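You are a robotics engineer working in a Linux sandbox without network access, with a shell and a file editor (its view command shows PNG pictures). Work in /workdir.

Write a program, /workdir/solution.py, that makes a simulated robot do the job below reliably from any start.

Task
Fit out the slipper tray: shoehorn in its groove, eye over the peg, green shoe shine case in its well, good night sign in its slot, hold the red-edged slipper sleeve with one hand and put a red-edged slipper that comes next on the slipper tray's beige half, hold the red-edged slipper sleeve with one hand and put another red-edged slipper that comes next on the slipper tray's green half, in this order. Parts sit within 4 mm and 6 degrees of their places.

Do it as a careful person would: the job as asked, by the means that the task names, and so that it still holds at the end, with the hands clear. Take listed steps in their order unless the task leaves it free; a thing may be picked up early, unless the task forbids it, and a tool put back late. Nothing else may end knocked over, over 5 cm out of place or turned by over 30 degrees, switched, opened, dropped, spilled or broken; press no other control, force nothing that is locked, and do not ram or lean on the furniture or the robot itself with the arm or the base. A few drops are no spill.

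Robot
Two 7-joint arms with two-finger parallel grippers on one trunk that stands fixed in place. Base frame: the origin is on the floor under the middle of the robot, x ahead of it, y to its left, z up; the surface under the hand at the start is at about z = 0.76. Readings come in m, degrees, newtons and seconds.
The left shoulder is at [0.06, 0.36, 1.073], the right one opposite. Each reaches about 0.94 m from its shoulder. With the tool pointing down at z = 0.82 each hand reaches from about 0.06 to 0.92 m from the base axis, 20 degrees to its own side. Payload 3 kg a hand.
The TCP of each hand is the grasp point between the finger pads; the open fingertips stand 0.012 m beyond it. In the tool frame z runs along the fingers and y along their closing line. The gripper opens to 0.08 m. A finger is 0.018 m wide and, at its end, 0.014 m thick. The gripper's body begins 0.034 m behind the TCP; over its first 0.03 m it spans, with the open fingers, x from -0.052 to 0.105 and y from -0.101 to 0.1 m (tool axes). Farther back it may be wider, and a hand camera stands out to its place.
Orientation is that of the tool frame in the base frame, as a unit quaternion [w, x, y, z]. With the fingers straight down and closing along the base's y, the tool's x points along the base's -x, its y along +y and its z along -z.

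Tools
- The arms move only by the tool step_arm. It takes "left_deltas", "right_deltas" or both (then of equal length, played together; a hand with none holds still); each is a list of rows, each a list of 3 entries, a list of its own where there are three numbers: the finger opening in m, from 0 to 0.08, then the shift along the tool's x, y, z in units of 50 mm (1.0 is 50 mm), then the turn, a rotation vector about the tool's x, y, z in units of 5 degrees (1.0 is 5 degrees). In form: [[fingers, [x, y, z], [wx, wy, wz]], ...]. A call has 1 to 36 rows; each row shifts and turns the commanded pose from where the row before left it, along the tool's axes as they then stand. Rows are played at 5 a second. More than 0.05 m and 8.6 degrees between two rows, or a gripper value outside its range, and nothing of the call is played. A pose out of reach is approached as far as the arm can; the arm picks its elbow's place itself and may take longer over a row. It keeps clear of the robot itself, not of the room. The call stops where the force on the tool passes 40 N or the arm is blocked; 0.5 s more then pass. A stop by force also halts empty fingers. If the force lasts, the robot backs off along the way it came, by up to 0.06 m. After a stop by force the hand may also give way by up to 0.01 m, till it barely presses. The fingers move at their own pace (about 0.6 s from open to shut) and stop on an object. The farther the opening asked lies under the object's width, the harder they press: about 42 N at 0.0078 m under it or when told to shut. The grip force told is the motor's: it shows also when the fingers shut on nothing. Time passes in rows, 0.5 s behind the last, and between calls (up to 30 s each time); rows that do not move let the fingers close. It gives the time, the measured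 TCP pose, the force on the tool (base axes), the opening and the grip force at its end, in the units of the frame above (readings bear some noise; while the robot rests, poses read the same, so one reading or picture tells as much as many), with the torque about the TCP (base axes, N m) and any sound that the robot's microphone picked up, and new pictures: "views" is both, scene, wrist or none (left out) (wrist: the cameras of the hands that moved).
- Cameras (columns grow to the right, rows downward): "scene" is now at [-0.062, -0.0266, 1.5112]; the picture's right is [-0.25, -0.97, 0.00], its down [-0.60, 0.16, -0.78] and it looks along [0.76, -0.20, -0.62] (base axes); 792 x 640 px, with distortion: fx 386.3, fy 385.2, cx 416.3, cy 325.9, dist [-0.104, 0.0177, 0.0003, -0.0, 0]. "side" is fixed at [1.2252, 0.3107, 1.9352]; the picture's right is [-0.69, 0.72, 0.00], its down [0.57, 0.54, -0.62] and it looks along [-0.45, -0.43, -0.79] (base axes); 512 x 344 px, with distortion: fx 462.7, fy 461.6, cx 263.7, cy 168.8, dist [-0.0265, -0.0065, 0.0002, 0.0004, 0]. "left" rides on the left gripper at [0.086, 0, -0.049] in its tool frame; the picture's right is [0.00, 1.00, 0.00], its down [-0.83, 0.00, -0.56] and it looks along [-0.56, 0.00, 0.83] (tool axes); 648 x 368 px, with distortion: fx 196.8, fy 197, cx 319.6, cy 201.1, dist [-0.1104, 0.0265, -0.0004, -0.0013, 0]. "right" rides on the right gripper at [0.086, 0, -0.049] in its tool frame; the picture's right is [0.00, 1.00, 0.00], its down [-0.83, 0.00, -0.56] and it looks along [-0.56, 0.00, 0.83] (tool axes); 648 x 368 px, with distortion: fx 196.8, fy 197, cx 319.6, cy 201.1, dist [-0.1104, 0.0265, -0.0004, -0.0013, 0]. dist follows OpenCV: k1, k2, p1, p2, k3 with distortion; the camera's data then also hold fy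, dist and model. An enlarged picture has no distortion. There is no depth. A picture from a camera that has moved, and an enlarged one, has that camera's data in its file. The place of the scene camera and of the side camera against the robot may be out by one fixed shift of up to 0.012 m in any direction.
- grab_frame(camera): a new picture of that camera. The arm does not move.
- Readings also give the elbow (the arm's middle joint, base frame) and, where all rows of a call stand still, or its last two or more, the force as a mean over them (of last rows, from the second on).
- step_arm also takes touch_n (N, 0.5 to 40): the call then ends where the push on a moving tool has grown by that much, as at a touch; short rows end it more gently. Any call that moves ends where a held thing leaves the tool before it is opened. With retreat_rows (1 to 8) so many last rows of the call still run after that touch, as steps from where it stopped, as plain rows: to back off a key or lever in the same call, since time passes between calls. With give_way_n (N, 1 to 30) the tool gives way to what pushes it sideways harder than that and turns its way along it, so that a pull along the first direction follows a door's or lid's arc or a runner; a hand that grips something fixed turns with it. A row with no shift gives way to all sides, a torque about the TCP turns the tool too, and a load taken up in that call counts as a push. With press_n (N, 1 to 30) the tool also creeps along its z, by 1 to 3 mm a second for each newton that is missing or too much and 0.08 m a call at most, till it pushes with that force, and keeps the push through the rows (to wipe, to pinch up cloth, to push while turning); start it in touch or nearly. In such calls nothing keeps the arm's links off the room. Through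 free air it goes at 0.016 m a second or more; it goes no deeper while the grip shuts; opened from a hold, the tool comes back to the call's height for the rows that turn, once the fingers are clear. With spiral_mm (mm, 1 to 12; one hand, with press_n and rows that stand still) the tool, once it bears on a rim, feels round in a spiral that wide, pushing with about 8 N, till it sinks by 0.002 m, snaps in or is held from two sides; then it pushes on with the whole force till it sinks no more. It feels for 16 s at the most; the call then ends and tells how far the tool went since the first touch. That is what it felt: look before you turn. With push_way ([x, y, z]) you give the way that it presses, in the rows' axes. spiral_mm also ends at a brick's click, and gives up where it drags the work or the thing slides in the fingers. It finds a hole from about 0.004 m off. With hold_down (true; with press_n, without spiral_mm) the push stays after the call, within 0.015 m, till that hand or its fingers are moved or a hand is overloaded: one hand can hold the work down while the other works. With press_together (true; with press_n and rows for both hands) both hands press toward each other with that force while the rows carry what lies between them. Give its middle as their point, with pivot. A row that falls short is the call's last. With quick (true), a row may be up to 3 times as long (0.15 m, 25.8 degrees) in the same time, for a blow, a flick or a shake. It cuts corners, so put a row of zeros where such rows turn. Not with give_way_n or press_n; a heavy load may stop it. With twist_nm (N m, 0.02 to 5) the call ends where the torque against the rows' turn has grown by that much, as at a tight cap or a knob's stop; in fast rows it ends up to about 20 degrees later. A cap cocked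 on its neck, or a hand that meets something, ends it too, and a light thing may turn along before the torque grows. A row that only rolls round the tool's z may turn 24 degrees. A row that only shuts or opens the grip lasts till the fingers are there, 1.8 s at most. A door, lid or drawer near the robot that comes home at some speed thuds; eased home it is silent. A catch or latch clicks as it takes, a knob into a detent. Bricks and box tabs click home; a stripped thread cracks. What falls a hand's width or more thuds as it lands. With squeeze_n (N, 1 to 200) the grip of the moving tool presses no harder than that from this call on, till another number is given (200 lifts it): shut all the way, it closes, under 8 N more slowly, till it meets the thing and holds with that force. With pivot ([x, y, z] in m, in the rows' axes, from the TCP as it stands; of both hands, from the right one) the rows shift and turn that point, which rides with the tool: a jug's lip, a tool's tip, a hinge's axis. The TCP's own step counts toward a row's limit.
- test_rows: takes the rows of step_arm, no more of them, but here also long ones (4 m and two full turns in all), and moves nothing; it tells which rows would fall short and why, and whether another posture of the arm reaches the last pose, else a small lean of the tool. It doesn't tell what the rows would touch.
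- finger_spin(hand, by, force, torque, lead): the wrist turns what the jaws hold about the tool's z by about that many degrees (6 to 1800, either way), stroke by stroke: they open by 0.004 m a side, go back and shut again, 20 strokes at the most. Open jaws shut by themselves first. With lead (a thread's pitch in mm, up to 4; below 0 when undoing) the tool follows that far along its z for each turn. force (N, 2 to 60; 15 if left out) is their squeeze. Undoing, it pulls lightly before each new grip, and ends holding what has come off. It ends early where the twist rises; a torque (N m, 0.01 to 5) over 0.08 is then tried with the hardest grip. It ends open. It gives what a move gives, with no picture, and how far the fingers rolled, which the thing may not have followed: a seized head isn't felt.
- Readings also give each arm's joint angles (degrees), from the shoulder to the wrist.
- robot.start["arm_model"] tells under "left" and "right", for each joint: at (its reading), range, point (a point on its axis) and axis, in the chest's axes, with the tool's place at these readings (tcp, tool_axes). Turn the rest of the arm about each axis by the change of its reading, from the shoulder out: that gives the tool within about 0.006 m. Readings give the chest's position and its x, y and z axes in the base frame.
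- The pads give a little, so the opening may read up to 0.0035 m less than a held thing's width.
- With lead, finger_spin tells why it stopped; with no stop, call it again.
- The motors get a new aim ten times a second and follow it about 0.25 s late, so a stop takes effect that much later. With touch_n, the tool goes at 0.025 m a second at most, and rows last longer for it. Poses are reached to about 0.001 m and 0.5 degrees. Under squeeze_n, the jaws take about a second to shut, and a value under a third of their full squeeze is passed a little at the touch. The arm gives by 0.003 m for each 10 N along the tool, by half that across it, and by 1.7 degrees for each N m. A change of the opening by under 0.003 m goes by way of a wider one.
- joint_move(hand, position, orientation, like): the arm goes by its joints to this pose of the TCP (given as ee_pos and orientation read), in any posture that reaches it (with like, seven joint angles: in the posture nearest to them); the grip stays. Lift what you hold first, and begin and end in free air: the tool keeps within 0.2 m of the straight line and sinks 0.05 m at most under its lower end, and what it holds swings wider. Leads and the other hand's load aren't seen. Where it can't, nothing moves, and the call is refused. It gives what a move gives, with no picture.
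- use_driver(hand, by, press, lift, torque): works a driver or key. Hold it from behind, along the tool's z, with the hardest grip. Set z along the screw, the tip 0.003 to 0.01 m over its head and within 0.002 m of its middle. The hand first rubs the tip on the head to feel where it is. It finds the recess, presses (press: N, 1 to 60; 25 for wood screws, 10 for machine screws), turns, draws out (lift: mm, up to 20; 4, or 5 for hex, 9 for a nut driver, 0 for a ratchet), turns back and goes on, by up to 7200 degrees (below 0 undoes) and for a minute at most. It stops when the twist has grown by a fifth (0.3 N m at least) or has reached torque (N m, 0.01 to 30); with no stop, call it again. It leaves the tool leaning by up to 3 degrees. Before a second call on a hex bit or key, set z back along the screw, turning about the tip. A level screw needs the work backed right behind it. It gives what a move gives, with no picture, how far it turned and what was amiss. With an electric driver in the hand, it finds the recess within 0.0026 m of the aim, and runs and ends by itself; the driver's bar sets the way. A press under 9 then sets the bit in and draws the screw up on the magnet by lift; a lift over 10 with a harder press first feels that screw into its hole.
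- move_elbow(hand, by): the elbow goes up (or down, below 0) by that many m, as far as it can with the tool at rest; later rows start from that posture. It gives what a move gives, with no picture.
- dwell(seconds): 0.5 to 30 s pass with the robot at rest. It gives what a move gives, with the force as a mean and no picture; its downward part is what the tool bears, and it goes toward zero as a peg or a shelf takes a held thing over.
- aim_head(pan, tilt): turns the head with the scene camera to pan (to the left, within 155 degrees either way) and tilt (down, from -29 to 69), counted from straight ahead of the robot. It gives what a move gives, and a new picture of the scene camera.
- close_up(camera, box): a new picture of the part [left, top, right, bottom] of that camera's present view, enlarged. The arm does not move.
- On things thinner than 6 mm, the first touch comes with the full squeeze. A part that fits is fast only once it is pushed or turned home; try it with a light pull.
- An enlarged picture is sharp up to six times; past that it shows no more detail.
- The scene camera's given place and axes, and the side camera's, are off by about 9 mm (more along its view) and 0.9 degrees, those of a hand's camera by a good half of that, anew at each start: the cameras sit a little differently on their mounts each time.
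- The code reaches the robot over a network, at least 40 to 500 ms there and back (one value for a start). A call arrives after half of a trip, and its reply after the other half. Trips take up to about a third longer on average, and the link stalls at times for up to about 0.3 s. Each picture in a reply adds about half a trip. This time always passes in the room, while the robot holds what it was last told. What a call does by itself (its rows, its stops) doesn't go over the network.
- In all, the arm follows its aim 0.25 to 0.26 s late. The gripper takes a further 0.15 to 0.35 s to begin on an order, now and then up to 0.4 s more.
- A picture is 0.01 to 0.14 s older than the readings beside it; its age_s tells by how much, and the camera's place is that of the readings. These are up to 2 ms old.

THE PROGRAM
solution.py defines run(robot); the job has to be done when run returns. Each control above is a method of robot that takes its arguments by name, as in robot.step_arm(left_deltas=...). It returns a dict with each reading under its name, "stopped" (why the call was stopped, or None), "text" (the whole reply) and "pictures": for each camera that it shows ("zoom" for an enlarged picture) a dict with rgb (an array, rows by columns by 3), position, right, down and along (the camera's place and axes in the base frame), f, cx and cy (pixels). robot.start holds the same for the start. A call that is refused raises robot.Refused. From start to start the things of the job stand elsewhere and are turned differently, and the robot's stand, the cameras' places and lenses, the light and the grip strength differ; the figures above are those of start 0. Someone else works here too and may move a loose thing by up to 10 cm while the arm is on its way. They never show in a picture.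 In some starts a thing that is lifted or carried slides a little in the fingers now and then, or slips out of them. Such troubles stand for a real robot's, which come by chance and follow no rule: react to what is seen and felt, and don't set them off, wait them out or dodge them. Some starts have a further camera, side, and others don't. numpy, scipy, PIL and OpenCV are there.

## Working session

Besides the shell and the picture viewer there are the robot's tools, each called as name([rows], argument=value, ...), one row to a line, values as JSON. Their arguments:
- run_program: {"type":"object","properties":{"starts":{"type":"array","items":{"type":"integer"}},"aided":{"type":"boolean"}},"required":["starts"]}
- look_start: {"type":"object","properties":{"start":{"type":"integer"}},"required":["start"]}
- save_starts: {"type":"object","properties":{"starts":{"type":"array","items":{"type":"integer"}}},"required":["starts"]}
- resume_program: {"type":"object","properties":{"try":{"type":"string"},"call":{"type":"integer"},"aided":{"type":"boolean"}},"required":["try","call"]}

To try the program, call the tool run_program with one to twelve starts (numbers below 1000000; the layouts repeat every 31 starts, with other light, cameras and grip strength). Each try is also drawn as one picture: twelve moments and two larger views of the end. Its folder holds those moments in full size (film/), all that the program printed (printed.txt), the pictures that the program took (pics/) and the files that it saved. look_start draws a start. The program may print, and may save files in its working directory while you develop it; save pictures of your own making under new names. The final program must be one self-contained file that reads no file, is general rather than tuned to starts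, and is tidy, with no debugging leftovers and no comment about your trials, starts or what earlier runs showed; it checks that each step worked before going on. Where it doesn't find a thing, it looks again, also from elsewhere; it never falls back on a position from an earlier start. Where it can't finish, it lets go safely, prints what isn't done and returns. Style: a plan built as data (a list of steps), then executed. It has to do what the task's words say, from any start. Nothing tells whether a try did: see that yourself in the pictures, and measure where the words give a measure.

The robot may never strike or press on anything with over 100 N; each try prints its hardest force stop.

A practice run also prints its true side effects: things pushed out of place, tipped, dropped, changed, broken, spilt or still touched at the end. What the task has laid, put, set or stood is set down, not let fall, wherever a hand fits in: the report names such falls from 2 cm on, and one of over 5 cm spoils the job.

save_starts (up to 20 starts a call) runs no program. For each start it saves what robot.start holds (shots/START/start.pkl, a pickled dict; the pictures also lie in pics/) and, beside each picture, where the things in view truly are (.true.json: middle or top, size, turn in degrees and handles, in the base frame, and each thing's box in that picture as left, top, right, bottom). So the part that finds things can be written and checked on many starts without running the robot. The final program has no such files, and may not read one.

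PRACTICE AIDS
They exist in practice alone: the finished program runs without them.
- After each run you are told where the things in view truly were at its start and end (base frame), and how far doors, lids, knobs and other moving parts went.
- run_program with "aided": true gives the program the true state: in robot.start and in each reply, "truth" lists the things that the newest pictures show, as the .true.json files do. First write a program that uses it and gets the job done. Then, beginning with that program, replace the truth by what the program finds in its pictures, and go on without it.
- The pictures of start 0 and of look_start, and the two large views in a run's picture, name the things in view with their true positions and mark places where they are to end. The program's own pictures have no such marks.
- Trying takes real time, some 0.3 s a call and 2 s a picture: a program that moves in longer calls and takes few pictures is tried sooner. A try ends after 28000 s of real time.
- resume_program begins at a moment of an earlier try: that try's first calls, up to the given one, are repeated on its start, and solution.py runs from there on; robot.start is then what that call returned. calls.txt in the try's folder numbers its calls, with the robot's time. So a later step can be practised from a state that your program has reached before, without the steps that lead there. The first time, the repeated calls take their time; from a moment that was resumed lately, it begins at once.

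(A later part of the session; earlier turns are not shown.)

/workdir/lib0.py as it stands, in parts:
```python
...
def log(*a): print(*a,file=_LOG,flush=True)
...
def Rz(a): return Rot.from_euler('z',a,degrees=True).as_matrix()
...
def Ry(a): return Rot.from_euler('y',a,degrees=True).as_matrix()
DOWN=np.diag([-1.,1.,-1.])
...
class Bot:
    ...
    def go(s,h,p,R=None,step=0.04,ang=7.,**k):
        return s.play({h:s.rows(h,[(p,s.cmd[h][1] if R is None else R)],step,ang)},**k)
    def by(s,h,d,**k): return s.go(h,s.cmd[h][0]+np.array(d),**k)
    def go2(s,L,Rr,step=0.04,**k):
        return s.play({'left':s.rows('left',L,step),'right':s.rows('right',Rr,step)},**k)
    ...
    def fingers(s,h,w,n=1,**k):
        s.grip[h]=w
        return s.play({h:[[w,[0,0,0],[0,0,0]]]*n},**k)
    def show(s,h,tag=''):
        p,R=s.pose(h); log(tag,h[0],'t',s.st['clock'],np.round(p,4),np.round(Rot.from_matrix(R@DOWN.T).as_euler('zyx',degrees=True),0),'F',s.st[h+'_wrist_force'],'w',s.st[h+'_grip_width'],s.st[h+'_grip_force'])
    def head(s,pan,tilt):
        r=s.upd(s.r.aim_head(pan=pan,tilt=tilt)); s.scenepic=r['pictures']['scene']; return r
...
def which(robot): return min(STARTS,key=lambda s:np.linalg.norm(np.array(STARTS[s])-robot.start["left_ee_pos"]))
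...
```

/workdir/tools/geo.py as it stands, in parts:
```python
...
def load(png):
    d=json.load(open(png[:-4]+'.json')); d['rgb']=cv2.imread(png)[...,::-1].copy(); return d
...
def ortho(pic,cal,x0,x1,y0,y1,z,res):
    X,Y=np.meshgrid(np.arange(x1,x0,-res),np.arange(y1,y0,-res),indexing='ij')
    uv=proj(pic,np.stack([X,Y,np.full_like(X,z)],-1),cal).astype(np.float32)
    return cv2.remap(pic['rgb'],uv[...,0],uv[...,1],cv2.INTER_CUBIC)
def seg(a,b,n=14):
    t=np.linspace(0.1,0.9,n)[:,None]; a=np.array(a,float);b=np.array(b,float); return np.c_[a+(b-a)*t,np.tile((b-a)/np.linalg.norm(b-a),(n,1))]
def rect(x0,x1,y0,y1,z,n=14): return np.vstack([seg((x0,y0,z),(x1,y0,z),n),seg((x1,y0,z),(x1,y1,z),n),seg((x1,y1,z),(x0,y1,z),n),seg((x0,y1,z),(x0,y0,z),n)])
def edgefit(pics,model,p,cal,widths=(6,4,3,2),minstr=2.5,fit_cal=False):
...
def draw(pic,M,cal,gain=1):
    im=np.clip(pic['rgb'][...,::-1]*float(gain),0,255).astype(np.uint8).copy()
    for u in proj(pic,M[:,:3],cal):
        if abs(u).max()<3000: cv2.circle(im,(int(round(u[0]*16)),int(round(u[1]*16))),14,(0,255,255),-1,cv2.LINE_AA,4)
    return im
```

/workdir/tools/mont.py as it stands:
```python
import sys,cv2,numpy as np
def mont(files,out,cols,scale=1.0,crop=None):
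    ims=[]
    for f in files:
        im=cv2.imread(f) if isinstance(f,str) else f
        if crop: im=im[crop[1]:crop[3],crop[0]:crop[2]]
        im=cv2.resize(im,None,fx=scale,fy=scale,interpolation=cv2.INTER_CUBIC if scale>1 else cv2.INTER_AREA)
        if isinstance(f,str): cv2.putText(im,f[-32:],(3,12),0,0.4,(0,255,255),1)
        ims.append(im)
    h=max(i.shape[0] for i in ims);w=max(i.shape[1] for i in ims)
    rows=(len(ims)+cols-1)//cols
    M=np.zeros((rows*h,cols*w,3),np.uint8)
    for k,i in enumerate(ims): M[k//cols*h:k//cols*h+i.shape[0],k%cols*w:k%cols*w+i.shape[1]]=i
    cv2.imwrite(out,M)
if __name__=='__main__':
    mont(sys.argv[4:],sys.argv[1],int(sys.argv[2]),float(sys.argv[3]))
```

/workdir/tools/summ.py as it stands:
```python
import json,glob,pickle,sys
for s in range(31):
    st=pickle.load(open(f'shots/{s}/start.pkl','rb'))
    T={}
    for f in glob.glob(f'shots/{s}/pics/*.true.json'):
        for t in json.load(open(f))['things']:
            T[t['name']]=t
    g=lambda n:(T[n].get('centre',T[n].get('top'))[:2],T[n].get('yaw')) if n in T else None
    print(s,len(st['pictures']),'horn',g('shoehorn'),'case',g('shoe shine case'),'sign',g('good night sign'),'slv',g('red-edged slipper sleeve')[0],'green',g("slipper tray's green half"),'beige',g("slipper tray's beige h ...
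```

View /workdir/start0/pics/000_scene.png

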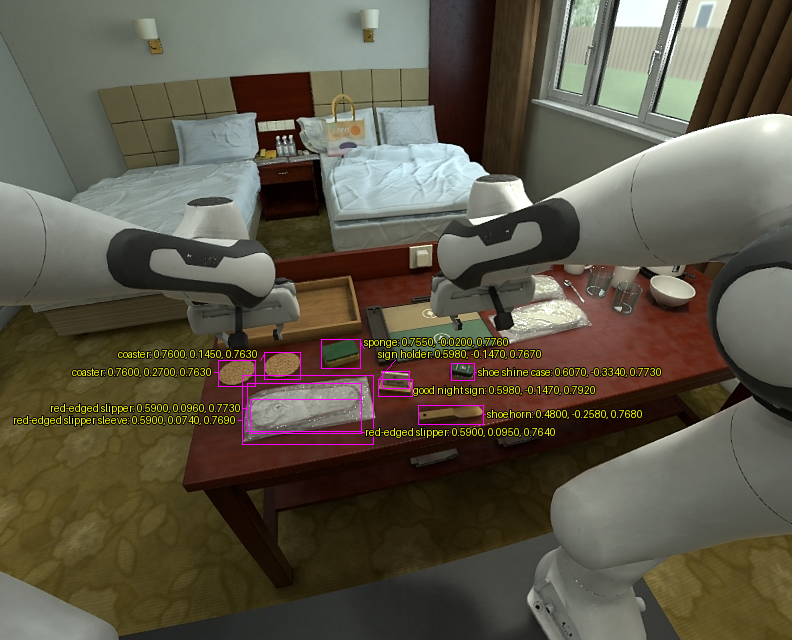

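```bash
cd /workdir && ls runs && python3 tools/summ.py 2>/dev/null | head -40; cat tools/cal1.py
```

```text
003_start4
004_start4
005_start18
006_start18
007_start18
008_start0
008_start1
008_start2
008_start3
008_start4
008_start5
009_start0
009_start1
009_start2
009_start3
0 4 horn ([0.48, -0.258], -5.0) case ([0.607, -0.334], 150.0) sign ([0.598, -0.147], -112.0) slv [0.59, 0.074] green ([0.759, -0.324], -90.0) beige [0.89, -0.324]
1 4 horn ([0.496, -0.08], -20.0) case ([0.633, -0.253], 14.0) sign ([0.594, -0.062], -109.0) slv [0.59, 0.174] green ([0.759, -0.224], -90.0) beige [0.89, -0.224]
2 4 horn ([0.519, -0.161], -175.0) case ([0.628, -0.274], -114.0) sign ([0.625, -0.091], -75.0) slv [0.59, 0.124] green ([0.759, -0.274], -90.0) beige [0.89, -0.274]
3 4 horn ([0.506, -0.134], 156.0) case ([0.489, -0.005], 44.0) sign ([0.625, 0.014], -78.0) slv [0.59, 0.224] green ([0.759, -0.174], -90.0) beige [0.89, -0.174]
4 4 horn ([0.496, -0.015], 158.0) case ([0.639, -0.148], 13.0) sign ([0.591, 0.003], -80.0) slv [0.59, 0.224] green ([0.759, -0.174], -90.0) beige [0.89, -0.174]
5 4 horn ([0.469, 0.039], 1.0) case ([0.536, 0.024], 4.0) sign ([0.648, 0.0], -88.0) slv [0.59, 0.224] green ([0.759, -0.174], -90.0) beige [0.89, -0.174]
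6 4 horn ([0.528, -0.052], -12.0) case ([0.626, -0.118], -101.0) sign ([0.655, -0.009], -90.0) slv [0.59, 0.224] green ([0.759, -0.174], -90.0) beige [0.89, -0.174]
7 4 horn ([0.522, -0.074], -7.0) case ([0.625, -0.093], 157.0) sign ([0.635, 0.021], -87.0) slv [0.59, 0.224] green ([0.759, -0.174], -90.0) beige [0.89, -0.174]
8 4 horn ([0.526, -0.123], -179.0) case ([0.615, -0.268], -137.0) sign ([0.618, -0.133], -100.0) slv [0.59, 0.124] green ([0.759, -0.274], -90.0) beige [0.89, -0.274]
9 4 horn ([0.51, -0.294], 33.0) case ([0.618, -0.265], 64.0) sign ([0.617, -0.157], -64.0) slv [0.59, 0.074] green ([0.759, -0.324], -90.0) beige [0.89, -0.324]
10 4 horn ([0.479, -0.107], 0.0) case ([0.568, -0.212], 145.0) sign ([0.595, -0.111], -66.0) slv [0.59, 0.124] green ([0.759, -0.274], -90.0) beige [0.89, -0.274]
11 4 horn ([0.58, -0.35], -81.0) case ([0.515, -0.257], 81.0) sign ([0.617, -0.168], -62.0) slv [0.59, 0.074] green ([0.759, -0.324], -90.0) beige [0.89, -0.324]
12 4 horn ([0.517, -0.141], 75.0) case ([0.541, -0.265], 130.0) sign ([0.643, -0.226], -94.0) slv [0.59, 0.074] green ([0.759, -0.324], -90.0) beige [0.89, -0.324]
13 4 horn ([0.538, -0.203], -165.0) case ([0.63, -0.301], -82.0) sign ([0.632, -0.166], -97.0) slv [0.59, 0.074] green ([0.759, -0.324], -90.0) beige [0.89, -0.324]
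14 4 horn ([0.488, -0.075], 0.0) case ([0.546, -0.014], 5.0) sign ([0.614, -0.085], -103.0) slv [0.59, 0.224] green ([0.759, -0.174], -90.0) beige [0.89, -0.174]
15 4 horn ([0.516, -0.056], 3.0) case ([0.629, -0.224], -7.0) sign ([0.619, -0.033], -70.0) slv [0.59, 0.224] green ([0.759, -0.174], -90.0) beige [0.89, -0.174]
16 4 horn ([0.525, -0.149], -58.0) case ([0.64, -0.145], -4.0) sign ([0.647, 0.009], -103.0) slv [0.59, 0.224] green ([0.759, -0.174], -90.0) beige [0.89, -0.174]
17 4 horn ([0.52, -0.058], -62.0) case ([0.609, -0.176], 45.0) sign ([0.639, -0.078], -100.0) slv [0.59, 0.174] green ([0.759, -0.224], -90.0) beige [0.89, -0.224]
18 4 horn ([0.556, -0.119], -171.0) case ([0.601, -0.33], 72.0) sign ([0.638, -0.186], -106.0) slv [0.59, 0.124] green ([0.759, -0.274], -90.0) beige [0.89, -0.274]
19 4 horn ([0.472, -0.092], 4.0) case ([0.621, -0.246], 51.0) sign ([0.596, -0.052], -99.0) slv [0.59, 0.224] green ([0.759, -0.174], -90.0) beige [0.89, -0.174]
20 4 horn ([0.504, -0.028], 14.0) case ([0.618, -0.12], 103.0) sign ([0.611, 0.011], -92.0) slv [0.59, 0.224] green ([0.759, -0.174], -90.0) beige [0.89, -0.174]
21 4 horn ([0.501, -0.11], 145.0) case ([0.634, -0.23], 163.0) sign ([0.628, -0.13], -75.0) slv [0.59, 0.124] green ([0.759, -0.274], -90.0) beige [0.89, -0.274]
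22 4 horn ([0.483, -0.05], -9.0) case ([0.589, -0.156], 58.0) sign ([0.623, -0.01], -68.0) slv [0.59, 0.224] green ([0.759, -0.174], -90.0) beige [0.89, -0.174]
23 4 horn ([0.516, -0.181], -79.0) case ([0.605, -0.266], 46.0) sign ([0.65, -0.171], -96.0) slv [0.59, 0.074] green ([0.759, -0.324], -90.0) beige [0.89, -0.324]
24 4 horn ([0.504, -0.121], 21.0) case ([0.54, -0.329], -57.0) sign ([0.611, -0.098], -68.0) slv [0.59, 0.124] green ([0.759, -0.274], -90.0) beige [0.89, -0.274]
25 4 horn ([0.526, -0.197], -106.0) case ([0.604, -0.296], -156.0) sign ([0.651, -0.169], -93.0) slv [0.59, 0.074] green ([0.759, -0.324], -90.0) beige [0.89, -0.324]
26 4 horn ([0.491, -0.076], -16.0) case ([0.61, -0.191], -141.0) sign ([0.633, -0.054], -85.0) slv [0.59, 0.174] green ([0.759, -0.224], -90.0) beige [0.89, -0.224]
27 4 horn ([0.52, -0.138], 14.0) case ([0.632, -0.227], -83.0) sign ([0.634, -0.082], -70.0) slv [0.59, 0.174] green ([0.759, -0.224], -90.0) beige [0.89, -0.224]
28 4 horn ([0.522, -0.013], -167.0) case ([0.615, -0.215], 138.0) sign ([0.65, -0.008], -92.0) slv [0.59, 0.224] green ([0.759, -0.174], -90.0) beige [0.89, -0.174]
29 4 horn ([0.511, -0.148], -8.0) case ([0.607, -0.174], -29.0) sign ([0.598, -0.03], -82.0) slv [0.59, 0.224] green ([0.759, -0.174], -90.0) beige [0.89, -0.174]
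30 4 horn ([0.52, -0.052], 132.0) case ([0.563, -0.216], -17.0) sign ([0.636, -0.086], -91.0) slv [0.59, 0.174] green ([0.759, -0.224], -90.0) beige [0.89, -0.224]
import sys; sys.path.insert(0,'tools')
from geo import *
import glob
pics=[load(f) for f in sorted(glob.glob('runs/005_start18/pics/*.png'))[9:]]
th=np.linspace(0,2*np.pi,48,endpoint=False); D=np.stack([np.cos(th),np.sin(th),0*th],-1)
p=np.r_[np.zeros(6),0.759,-0.274,0.89,-0.274,0.765,0.0255,0,0]
for it,w in enumerate([0.007,0.005,0.004,0.003,0.003]):
    obs=[]
    for pic in pics:
        g=pic['rgb'].astype(float).mean(2)
        for k in (0,1):
            C=np.array([p[6+2*k],p[7+2*k],p[10]]); rs=p[11]+np.linspace(-w,w,41)
            uv=proj(pic,C+D[:,None]*rs[None,:,None],p[:6]); off=p[12:14]; v=samp(g,uv)
            for i in range(48):
                if np.isnan(v[i]).any(): continue
                b=v[i]-max(v[i,0],v[i,-1]); 
                if b.max()<15 or abs(v[i,0]-v[i,-1])>0.3*b.max(): continue
                b=np.clip(b-0.3*b.max(),0,None); q=(uv[i]*b[:,None]).sum(0)/b.sum()
                obs.append((pic,k,i,q))
    def res(p):
        out=[]
        for pic in pics:
            o=[a for a in obs if a[0] is pic]
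            if not o: continue
            k=np.array([a[1] for a in o]);i=np.array([a[2] for a in o]);q=np.array([a[3] for a in o])
            C=np.stack([p[6+2*k],p[7+2*k],np.full(len(k),p[10])],-1); P=C+D[i]*p[11]
            u=proj(pic,P,p[:6]); t=proj(pic,P+1e-4*np.cross([0,0,1],D[i]),p[:6])-u; t/=np.linalg.norm(t,axis=1)[:,None]
            e=u-q+(p[12:14] if 'dist' not in pic else 0)
            out.append((e[:,0]*t[:,1]-e[:,1]*t[:,0])*197/pic['f'])
        return np.concatenate(out)
    r=least_squares(res,p,loss='soft_l1',f_scale=0.2,x_scale='jac'); p=r.x
    print(len(obs),np.median(abs(r.fun)),np.round(p[:3]*1e3,2),np.round(np.degrees(p[3:6]),2),np.round(p[6:],5))
np.save('view/cal18.npy',p[:6])
```

```bash
cd /workdir && ls runs/001*/pics runs/002*/pics runs/003*/pics | head -120; cat shots/1/pics/000_scene.true.json | head -c 3500
```

```text
runs/003_start4/pics:
000_left.json
000_left.png
000_right.json
000_right.png
000_scene.json
000_scene.png
000_side.json
000_side.png
{"time_s": 0.0, "things": [{"name": "shoehorn", "centre": [0.496, -0.08, 0.768], "size": [0.035, 0.152, 0.016], "yaw": -20.0, "tilt": 0, "foot_top_z": [0.76, 0.776], "box": [425, 353, 487, 383]}, {"name": "shoe shine case", "centre": [0.633, -0.253, 0.773], "size": [0.034, 0.06, 0.026], "yaw": 14.0, "tilt": 0, "foot_top_z": [0.76, 0.786], "box": [506, 322, 531, 339]}, {"name": "good night sign", "centre": [0.594, -0.062, 0.792], "size": [0.07, 0.005, 0.055], "yaw": -109.0, "tilt": 0, "foot_top_z": [0.765, 0.82], "box": [435, 320, 463, 341]}, {"name": "red-edged slipper", "centre": [0.59, 0.195, 0.764], "corners": [[0.623, 0.06, 0.763], [0.63, 0.306, 0.765], [0.55, 0.306, 0.765], [0.557, 0.06, 0.763]], "top_z": 0.77, "box": [305, 339, 407, 351]}, {"name": "red-edged slipper sleeve", "centre":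 [0.59, 0.174, 0.769], "corners": [[0.663, 0.02, 0.76], [0.663, 0.332, 0.76], [0.517, 0.332, 0.76], [0.517, 0.02, 0.761]], "top_z": 0.783, "box": [296, 311, 418, 361]}, {"name": "slipper tray's beige half", "top": [0.89, -0.224, 0.765], "size": [0.304, 0.131], "yaw": -90.0}, {"name": "red-edged slipper", "centre": [0.59, 0.196, 0.773], "corners": [[0.623, 0.061, 0.772], [0.63, 0.307, 0.777], [0.55, 0.307, 0.774], [0.557, 0.061, 0.77]], "top_z": 0.78, "box": [303, 314, 407, 349]}, {"name": "slipper tray's green half", "top": [0.759, -0.224, 0.765], "size": [0.304, 0.131], "yaw": -90.0}, {"name": "sponge", "centre": [0.755, 0.08, 0.776], "corners": [[0.792, 0.041, 0.763], [0.777, 0.129, 0.763], [0.718, 0.119, 0.763], [0.733, 0.031, 0.777]], "top_z": 0.792, "box": [383, 281, 417, 304]}, {"name": "coaster", "centre": [0.76, 0.245, 0.763], "size": [0.1, 0.1, 0.006], "yaw": -90.0, "tilt": 0, "foot_top_z": [0.76, 0.766], "box": [328, 280, 363, 304]}, {"name": "coaster", "centre": [0.76, 0.37, 0.763], "size": [0.1, 0.1, 0.006], "yaw": -90.0, "tilt": 0, "foot_top_z": [0.76, 0.766], "box": [289, 279, 322, 301]}, {"name": "sign holder", "centre": [0.594, -0.062, 0.767], "size": [0.084, 0.036, 0.015], "yaw": -109.0, "tilt": 0, "foot_top_z": [0.76, 0.775], "box": [430, 327, 465, 349]}]}ls: cannot access 'runs/001*/pics': No such file or directory
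ls: cannot access 'runs/002*/pics': No such file or directory
```

```bash
cd /workdir && ls runs/005_start18/pics/*.png runs/004_start4/pics/*.png | tr '\n' ' '; python3 tools/mont.py view/a.png 3 0.9 $(ls runs/005_start18/pics/*.png | sed -n 4,21p)
```

```text
runs/004_start4/pics/000_left.png runs/004_start4/pics/000_right.png runs/004_start4/pics/000_scene.png runs/004_start4/pics/000_side.png runs/004_start4/pics/002_scene.png runs/004_start4/pics/003_zoom.png runs/004_start4/pics/005_right.png runs/004_start4/pics/006_zoom.png runs/004_start4/pics/008_right.png runs/004_start4/pics/010_zoom.png runs/004_start4/pics/012_right.png runs/004_start4/pics/013_zoom.png runs/004_start4/pics/015_right.png runs/004_start4/pics/016_zoom.png runs/004_start4/pics/018_right.png runs/004_start4/pics/019_zoom.png runs/004_start4/pics/022_right.png runs/004_start4/pics/023_zoom.png runs/004_start4/pics/027_left.png runs/004_start4/pics/028_zoom.png runs/004_start4/pics/030_left.png runs/004_start4/pics/031_zoom.png runs/005_start18/pics/000_left.png runs/005_start18/pics/000_right.png runs/005_start18/pics/000_scene.png runs/005_start18/pics/000_side.png runs/005_start18/pics/002_scene.png runs/005_start18/pics/006_right.png runs/005_start18/pics/007_zoom.png runs/005_start18/pics/009_right.png runs/005_start18/pics/010_zoom.png runs/005_start18/pics/015_right.png runs/005_start18/pics/016_zoom.png runs/005_start18/pics/017_zoom.png runs/005_start18/pics/021_right.png runs/005_start18/pics/022_zoom.png runs/005_start18/pics/023_zoom.png runs/005_start18/pics/024_zoom.png runs/005_start18/pics/027_right.png runs/005_start18/pics/028_zoom.png runs/005_start18/pics/029_zoom.png runs/005_start18/pics/033_right.png runs/005_start18/pics/034_zoom.png runs/005_start18/pics/035_zoom.png runs/005_start18/pics/036_zoom.png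 runs/005_start18/pics/040_right.png runs/005_start18/pics/041_zoom.png runs/005_start18/pics/042_zoom.png runs/005_start18/pics/046_right.png runs/005_start18/pics/047_zoom.png runs/005_start18/pics/050_right.png runs/005_start18/pics/051_zoom.png 
```

View /workdir/view/a.png

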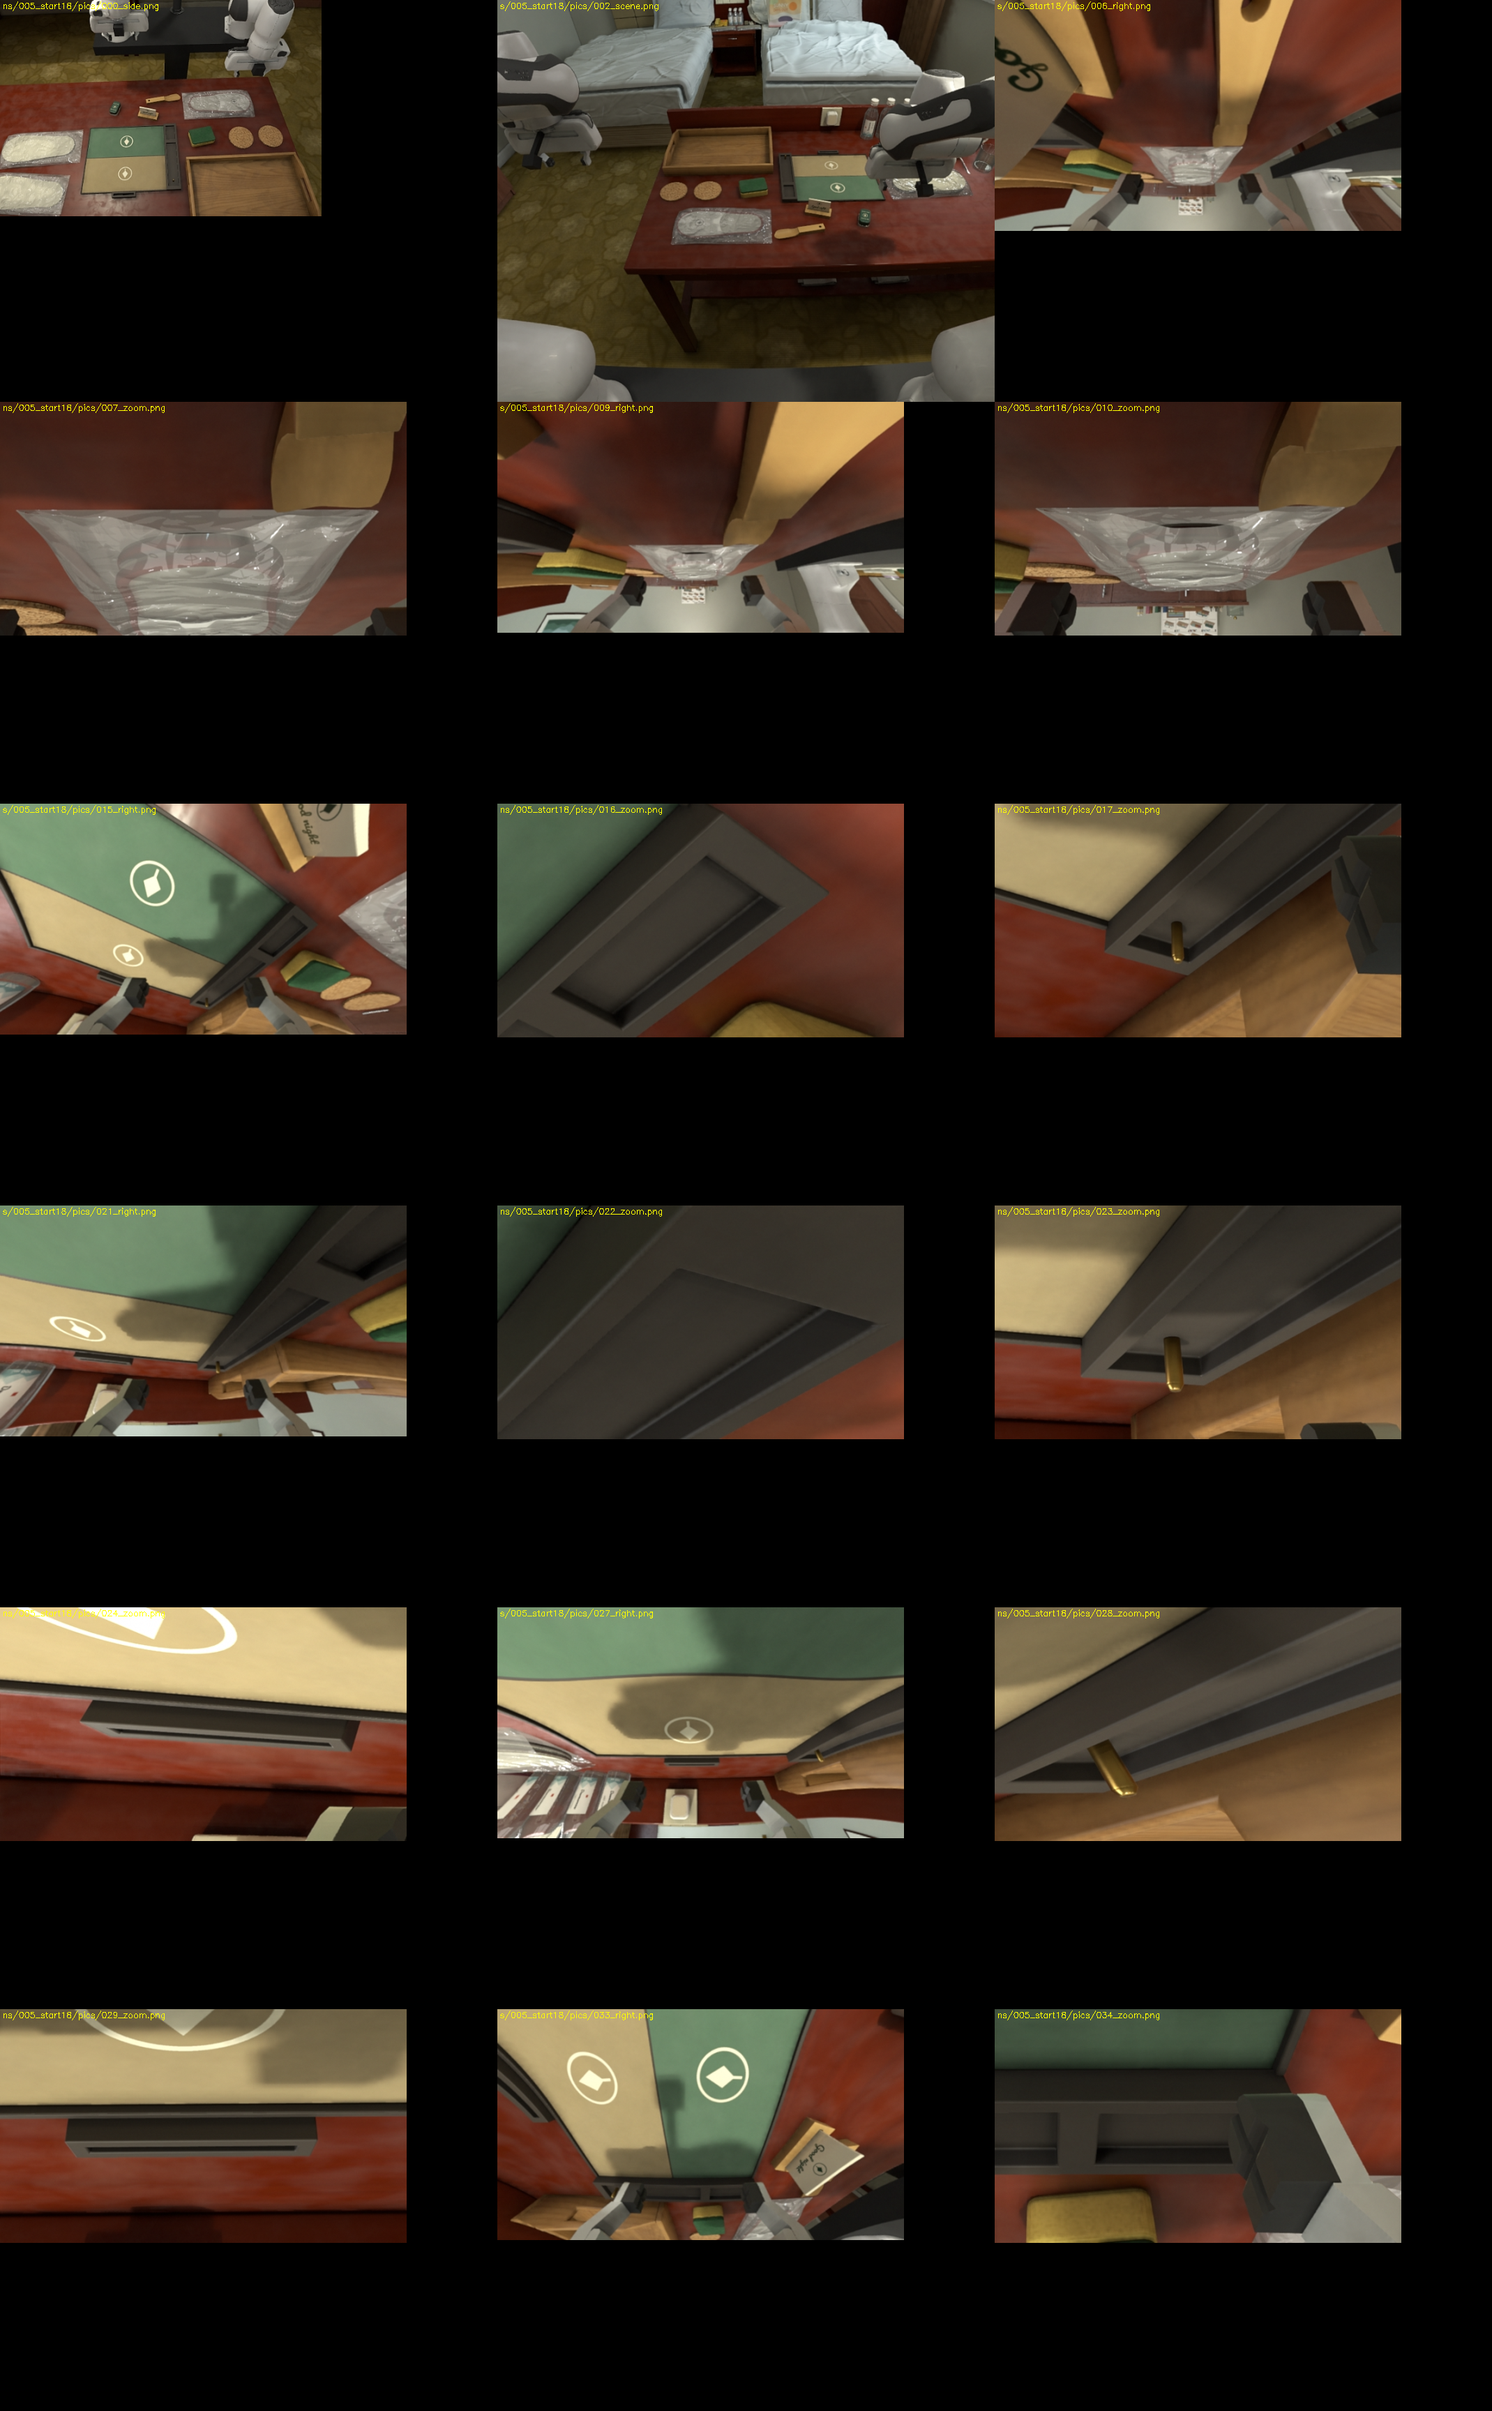

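```bash
cd /workdir && cat > exp1.py <<'EOF'
def camat(P,dist,R,du=0.):
    """TCP pose so that the hand camera looks at P from dist"""
    al=R@np.array([-0.56,0,0.83]); al/=np.linalg.norm(al)
    return np.array(P)-al*dist-R@np.array([0.086,0,-0.049])
def wz(b,P,half,cam='right'):
    pic=b.r.grab_frame(camera=cam)['pictures'][cam]
    return pic
def zoomat(b,pic,P,rad,cam='right'):
    v=np.array(P)-pic['position']; z=v@pic['along']; u=pic['cx']+pic['f']*(v@pic['right'])/z; w=pic['cy']+pic['f']*(v@pic['down'])/z
    hh=max(31,pic['f']*rad/z); hw=hh*648/368
    return b.r.close_up(camera=cam,box=[int(max(0,u-hw)),int(max(0,w-hh)),int(min(648,u+hw)),int(min(368,w+hh))])
def run(robot):
    b=Bot(robot); s=which(robot)
    b.go2([((0.5,0.45,1.1),DOWN)],[((0.45,-0.45,1.1),DOWN)])
    r=b.head(0,45)
    T={t['name']:t for t in r['truth']}
    for n,t in T.items():
        if 'tray' in n: log(t)
    g=np.array(T["slipper tray's green half"]['top']); mid=g+[0.066,0,0]
    def view(P,dist,R,rads=(),Ps=None):
        b.go('right',camat(P,dist,R),R); r=b.fingers('right',0.08,2,views='wrist'); b.show('right')
        for k,rad in enumerate(rads): zoomat(b,r['pictures']['right'],P if Ps is None else Ps[k],rad)
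    for yaw,pit,d in ((0,34,0.30),(0,10,0.22),(60,10,0.25),(110,0,0.25),(-50,10,0.25)):
        view(g+[0.02,0,0],d,Rz(yaw)@Ry(pit)@DOWN,(0.035,0.035),(g,g+[0.131,0,0]))
    h=T['shoehorn']; P=np.array(h['centre'])
    view(P,0.20,Ry(34)@DOWN,(0.05,)); view(P,0.17,Ry(-15)@DOWN,(0.048,)); view(P,0.19,Rz(90)@Ry(-10)@DOWN,(0.05,)); view(P,0.19,Rz(-70)@Ry(-10)@DOWN,(0.05,))
    P=np.array(T['shoe shine case']['centre'])
    view(P,0.20,Ry(34)@DOWN,(0.035,)); view(P,0.19,Rz(70)@Ry(-10)@DOWN,(0.035,))
    P=np.array(T['good night sign']['centre'])
    view(P,0.22,Ry(30)@DOWN,(0.05,)); view(P,0.21,Ry(-15)@DOWN,(0.045,)); view(P,0.21,Rz(70)@Ry(-10)@DOWN,(0.045,))
    # tray pull
    R=Rz(90)@DOWN; b.grip['right']=0.
    c=g+[-0.04,0.035,0]
    b.go('right',(c[0],c[1],0.90),R); b.go('right',(c[0],c[1],0.79))
    b.go('right',(c[0],c[1],0.77),touch_n=2); b.show('right','touch')
    for k in range(7):
        r=b.by('right',(-0.008,0,0),step=0.004); b.show('right','pull')
    r=b.fingers('right',0,2,views='both')
    for t in r['truth']:
        if 'tray' in t['name']: log(t)
    b.by('right',(0,0,0.15))
EOF
cat lib0.py exp1.py > solution.py
```

```text
(no output)
```

run_program(starts=[14], aided=true)

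```text
start 14: the program ran to its end; ended at 87 s after 61 calls; force stops 0; side effects: none; picture: runs/010_start14/film.png
truly, at the start (base frame, m): shoehorn middle [0.488, -0.075, 0.768], turned 0.0 degrees; shoe shine case middle [0.546, -0.014, 0.773], turned 5.0 degrees; good night sign middle [0.614, -0.085, 0.792], turned -103.0 degrees; red-edged slipper middle [0.59, 0.246, 0.773]; red-edged slipper sleeve middle [0.59, 0.224, 0.769]; slipper tray's beige half top [0.89, -0.174, 0.765], turned -90.0 degrees; red-edged slipper middle [0.59, 0.245, 0.764]; slipper tray's green half top [0.759, -0.174, 0.765], turned -90.0 degrees; sign holder middle [0.614, -0.085, 0.767], turned -103.0 degrees; coaster middle [0.76, 0.295, 0.763], turned -90.0 degrees; sponge middle [0.755, 0.13, 0.776]; coaster middle [0.76, 0.42, 0.763], turned -90.0 degrees; slipper sleeve middle [0.774, -0.509, 0.769]; slipper tray middle [0.834, -0.15, 0.775], turned -90.0 degrees; grey-edged slipper middle [0.776, -0.53, 0.776]; grey-edged slipper middle [0.774, -0.53, 0.764]
truly, at the end (base frame, m): shoehorn middle [0.488, -0.075, 0.768], turned 0.0 degrees; shoe shine case middle [0.546, -0.014, 0.773], turned 5.0 degrees; good night sign middle [0.614, -0.085, 0.792], turned -103.0 degrees; red-edged slipper middle [0.59, 0.246, 0.773]; red-edged slipper sleeve middle [0.59, 0.224, 0.769]; slipper tray's beige half top [0.844, -0.174, 0.765], turned -90.0 degrees; red-edged slipper middle [0.59, 0.245, 0.764]; slipper tray's green half top [0.713, -0.174, 0.765], turned -90.0 degrees; sign holder middle [0.614, -0.085, 0.767], turned -103.0 degrees; slipper tray middle [0.788, -0.15, 0.775], turned -90.0 degrees; sponge middle [0.755, 0.13, 0.776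]; slipper sleeve middle [0.774, -0.509, 0.769]; coaster middle [0.76, 0.42, 0.763], turned -90.0 degrees; grey-edged slipper middle [0.776, -0.53, 0.776]; grey-edged slipper middle [0.774, -0.53, 0.764]
```

```bash
cd /workdir && cat runs/010_start14/log.txt | cut -c1-200; ls runs/010_start14/pics/*.png | xargs -n1 basename | tr '\n' ' '; python3 tools/mont.py view/a.png 3 0.8 $(ls runs/010_start14/pics/*zoom.png | tail -9)
```

```text
{'name': "slipper tray's beige half", 'top': [0.89, -0.174, 0.765], 'size': [0.304, 0.131], 'yaw': -90.0}
{'name': "slipper tray's green half", 'top': [0.759, -0.174, 0.765], 'size': [0.304, 0.131], 'yaw': -90.0}
 r t 7.8 [ 0.7394 -0.2355  1.0037] [ 0. 26.  0.] F [0.5, -0.3, -0.8] w 0.08 0.0
 r t 11.8 [ 0.7651 -0.1747  0.9022] [ 0. 10. -0.] F [0.2, -0.1, -0.1] w 0.08 0.3
 r t 16.2 [ 0.7658 -0.1969  0.9296] [60.  5. -9.] F [0.1, -0.4, -0.5] w 0.08 0.1
 r t 20.4 [ 0.7964 -0.2249  0.9218] [110.   0.  -0.] F [-1.2, -0.7, 0.0] w 0.08 0.1
 r t 27.6 [ 0.7619 -0.1551  0.9291] [-51.   7.   8.] F [-0.2, -0.4, 0.0] w 0.08 0.0
 r t 31.9 [ 0.5315 -0.0759  0.8785] [ 0. 34. -0.] F [0.6, -0.4, 0.4] w 0.08 0.1
 r t 35.7 [ 0.455  -0.0751  0.8535] [  0. -15.  -0.] F [-0.4, 0.6, 0.6] w 0.08 0.1
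 r t 40.6 [ 0.4872 -0.1139  0.8712] [90. -0. 10.] F [0.3, -0.5, -0.4] w 0.08 0.1
 r t 47.7 [ 0.4742 -0.0392  0.8707] [-70.  -4.  -9.] F [0.4, 0.6, -0.2] w 0.08 0.0
 r t 52.4 [ 0.5895 -0.0157  0.884 ] [-0. 34. -0.] F [-0.6, -0.6, -0.2] w 0.08 0.0
 r t 57.1 [ 0.5325 -0.0518  0.8759] [70. -3.  9.] F [-0.2, -0.3, 0.4] w 0.08 0.0
 r t 62.0 [ 0.648  -0.0863  0.9253] [ 0. 30. -0.] F [0.3, 0.4, -0.5] w 0.08 0.1
 r t 65.7 [ 0.5503 -0.0854  0.9043] [  0. -15.  -0.] F [0.5, 0.3, -0.2] w 0.08 0.0
 r t 70.2 [ 0.5953 -0.1362  0.9086] [70. -3.  9.] F [0.4, -0.5, -0.5] w 0.08 0.0
STOP stopped in row 1 (right hand): the force on the tool changed by as much as was asked; the commanded pose now lies on the row's line, as far along as the tool got
touch r t 75.0 [ 0.7186 -0.1412  0.7771] [90.  0. -0.] F [-0.4, 0.1, -0.3] w 0.0 25.0
pull r t 76.3 [ 0.7101 -0.1415  0.7772] [90.  0. -0.] F [1.0, 0.1, 0.5] w 0.0 24.8
pull r t 77.8 [ 0.7026 -0.1407  0.7773] [90.  0. -0.] F [2.4, 0.2, -0.7] w 0.0 25.0
pull r t 79.1 [ 0.6943 -0.141   0.7772] [90.  0. -0.] F [0.3, -0.2, -0.3] w 0.0 24.7
pull r t 80.4 [ 0.6871 -0.1411  0.777 ] [90.  0. -0.] F [0.9, -0.5, 1.2] w 0.0 24.5
pull r t 81.8 [ 0.6779 -0.141   0.7775] [90.  0. -0.] F [0.6, 0.0, 0.0] w 0.0 24.8
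pull r t 83.1 [ 0.6701 -0.1409  0.7773] [90.  0. -0.] F [0.9, -0.4, -0.1] w 0.0 25.0
pull r t 84.5 [ 0.6617 -0.1412  0.7775] [90.  0. -0.] F [0.6, -1.1, -0.2] w 0.0 24.9
{'name': "slipper tray's beige half", 'top': [0.845, -0.174, 0.765], 'size': [0.304, 0.131], 'yaw': -90.0}
{'name': "slipper tray's green half", 'top': [0.714, -0.174, 0.765], 'size': [0.304, 0.131], 'yaw': -90.0}
{'name': 'slipper tray', 'centre': [0.788, -0.15, 0.775], 'size': [0.36, 0.288, 0.03], 'yaw': -90.0, 'tilt': 0, 'foot_top_z': [0.76, 0.79]}
000_left.png 000_right.png 000_scene.png 000_side.png 002_scene.png 004_right.png 005_zoom.png 006_zoom.png 009_right.png 010_zoom.png 011_zoom.png 014_right.png 015_zoom.png 016_zoom.png 018_right.png 020_zoom.png 021_zoom.png 024_right.png 025_zoom.png 026_zoom.png 028_right.png 030_zoom.png 032_right.png 033_zoom.png 036_right.png 037_zoom.png 040_right.png 041_zoom.png 043_right.png 045_zoom.png 047_right.png 048_zoom.png 051_right.png 052_zoom.png 055_right.png 056_zoom.png 058_right.png 060_zoom.png 073_right.png 073_scene.png 
```

View /workdir/view/a.png

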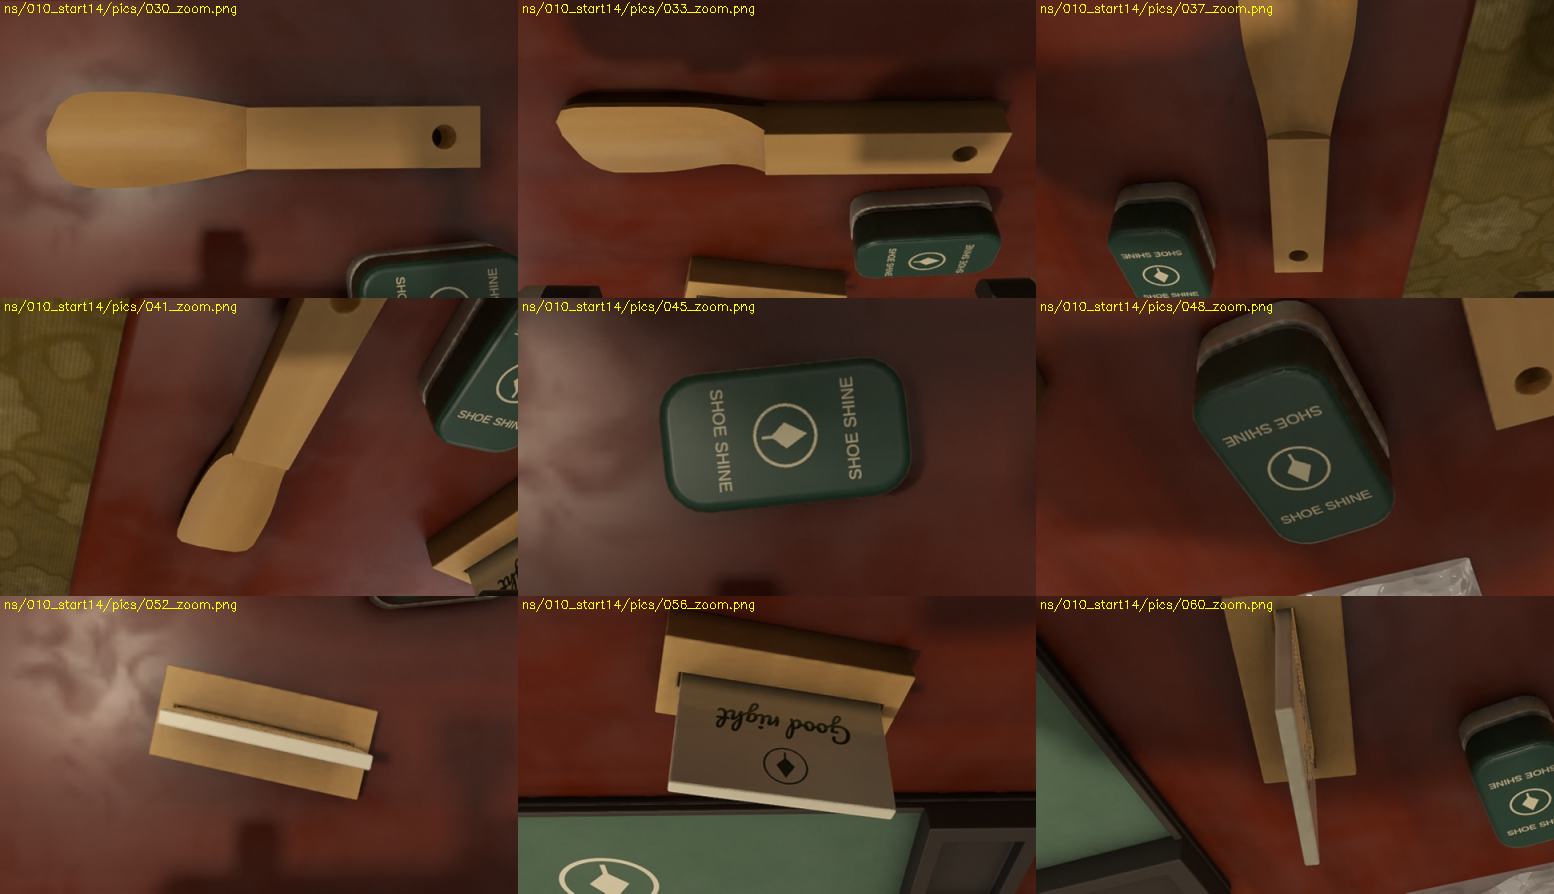

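```bash
cd /workdir && sed -e "s#runs/005_start18/pics/\*.png'))\[9:\]#runs/010_start14/pics/*.png'))[5:20]#; s/-0.274/-0.174/g; s/cal18/cal14/" tools/cal1.py > tools/cal2.py && python3 tools/cal2.py && cat > tools/fit_parts.py <<'EOF'
import sys; sys.path.insert(0,'tools')
from geo import *
from mont import mont
np.set_printoptions(suppress=True,precision=2,linewidth=200)
cal=np.load('view/cal14.npy'); D='runs/010_start14/pics/'
L=lambda *n:[load(D+'%03d_zoom.png'%k) for k in n]
def place(M,x,y,a):
    R=Rot.from_euler('z',a).as_matrix(); return np.c_[M[:,:3]@R.T+[x,y,0.76],M[:,3:]@R.T]
def circ(x,y,z,r,n=24,a0=0,a1=2*np.pi):
    t=np.linspace(a0,a1,n,endpoint=False); return np.c_[x+r*np.cos(t),y+r*np.sin(t),0*t+z,-np.sin(t),np.cos(t),0*t]
out=[]
# horn: origin at eye
def horn(p):
    x,y,a,w,e,l,z,r=p
    return place(np.vstack([rect(-w,w,-l,e,z),circ(0,0,z,r)]),x,y,a)
pics=L(30,33,37,41); p,e=edgefit(pics,horn,[0.488,-0.0115,0,0.011,0.012,0.069,0.016,0.0043],cal,widths=(8,5,3,2,2)); print('horn',p*1e3,e)
out+=[draw(a,horn(p),cal) for a in pics[:3]]
o=ortho(pics[0],cal,0.488-0.025,0.488+0.025,-0.16,0.01,0.77,0.0002); cv2.imwrite('view/b.png',o[...,::-1])
def rr(w,l,r,z):
    return np.vstack([seg((w,-l+r,z),(w,l-r,z)),seg((-w,-l+r,z),(-w,l-r,z)),seg((-w+r,l,z),(w-r,l,z),8),seg((-w+r,-l,z),(w-r,-l,z),8)]+[circ(sx*(w-r),sy*(l-r),z,r,5,a,a+np.pi/2) for sx,sy,a in((1,1,0),(-1,1,np.pi/2),(-1,-1,np.pi),(1,-1,1.5*np.pi))])
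def case(p):
    x,y,a,w,l,r,z=p; return place(rr(w,l,r,z),x,y,a)
pics=L(45,); p,e=edgefit(pics,lambda p:case(np.r_[p,0.024]),[0.546,-0.014,0.087,0.017,0.03,0.01],cal,widths=(8,5,3,2,2)); print('case',p*1e3,e); out+=[draw(a,case(np.r_[p,.024]),cal) for a in pics]
pics=L(45,48,33,37); f=lambda p:place(circ(0,0,p[2],p[3]),p[0],p[1],0); p,e=edgefit(pics,f,[0.546,-0.014,0.026,0.0081],cal,widths=(3,2,1.5,1)); print('ring',p*1e3,e); out+=[draw(a,f(p),cal) for a in pics[:2]]
def sign(p):
    x,y,a,w,t,z=p; return place(rect(-w,w,-t,t,z),x,y,a)
pics=L(52,56,60); p,e=edgefit(pics,sign,[0.614,-0.085,np.radians(-103),0.035,0.0025,0.06],cal,widths=(4,3,2,2)); print('sign',p*1e3,e); out+=[draw(a,sign(p),cal) for a in pics]
p,e=edgefit(pics,sign,[0.614,-0.085,np.radians(-103),0.042,0.018,0.015],cal,widths=(4,3,2,2)); print('holder',p*1e3,e)
mont(out,'view/a.png',3,0.7)
EOF
python3 tools/fit_parts.py
```

```text
465 0.13236754124888217 [ -3.96   6.74 -10.07] [0.07 0.68 0.91] [ 0.76031 -0.17371  0.89187 -0.17424  0.76796  0.02348  0.02908  0.3185 ]
849 0.03847038348663503 [-2.93  3.25 -9.26] [-0.41  0.46  1.  ] [ 0.76011 -0.17355  0.8924  -0.17412  0.76517  0.02402  0.07425  0.11714]
896 0.042193250615700256 [-2.97  3.33 -9.27] [-0.4   0.47  1.  ] [ 0.7601  -0.17355  0.8924  -0.17413  0.76519  0.02402  0.06703  0.12875]
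928 0.0427638933266712 [-2.97  3.37 -9.31] [-0.39  0.47  1.01] [ 0.7601  -0.17354  0.89241 -0.17414  0.76518  0.02402  0.08543  0.09066]
929 0.043047929449782335 [-2.97  3.38 -9.31] [-0.39  0.47  1.01] [ 0.7601  -0.17354  0.89241 -0.17414  0.76518  0.02402  0.08383  0.09474]
horn [489.27 -11.51  -7.27  10.93  12.88  69.73  15.88   4.24] 0.17264088718190593
case [547.01 -12.68  82.32  16.61  28.66   9.75] 0.05233071966438588
ring [547.18 -13.79  26.44   7.55] 0.26534606511949177
sign [  614.82   -84.98 -1803.35    35.02     2.41    59.6 ] 0.18359812273320555
holder [  614.79   -84.71 -1806.15    41.97    17.92    14.62] 0.14463290203859153
```

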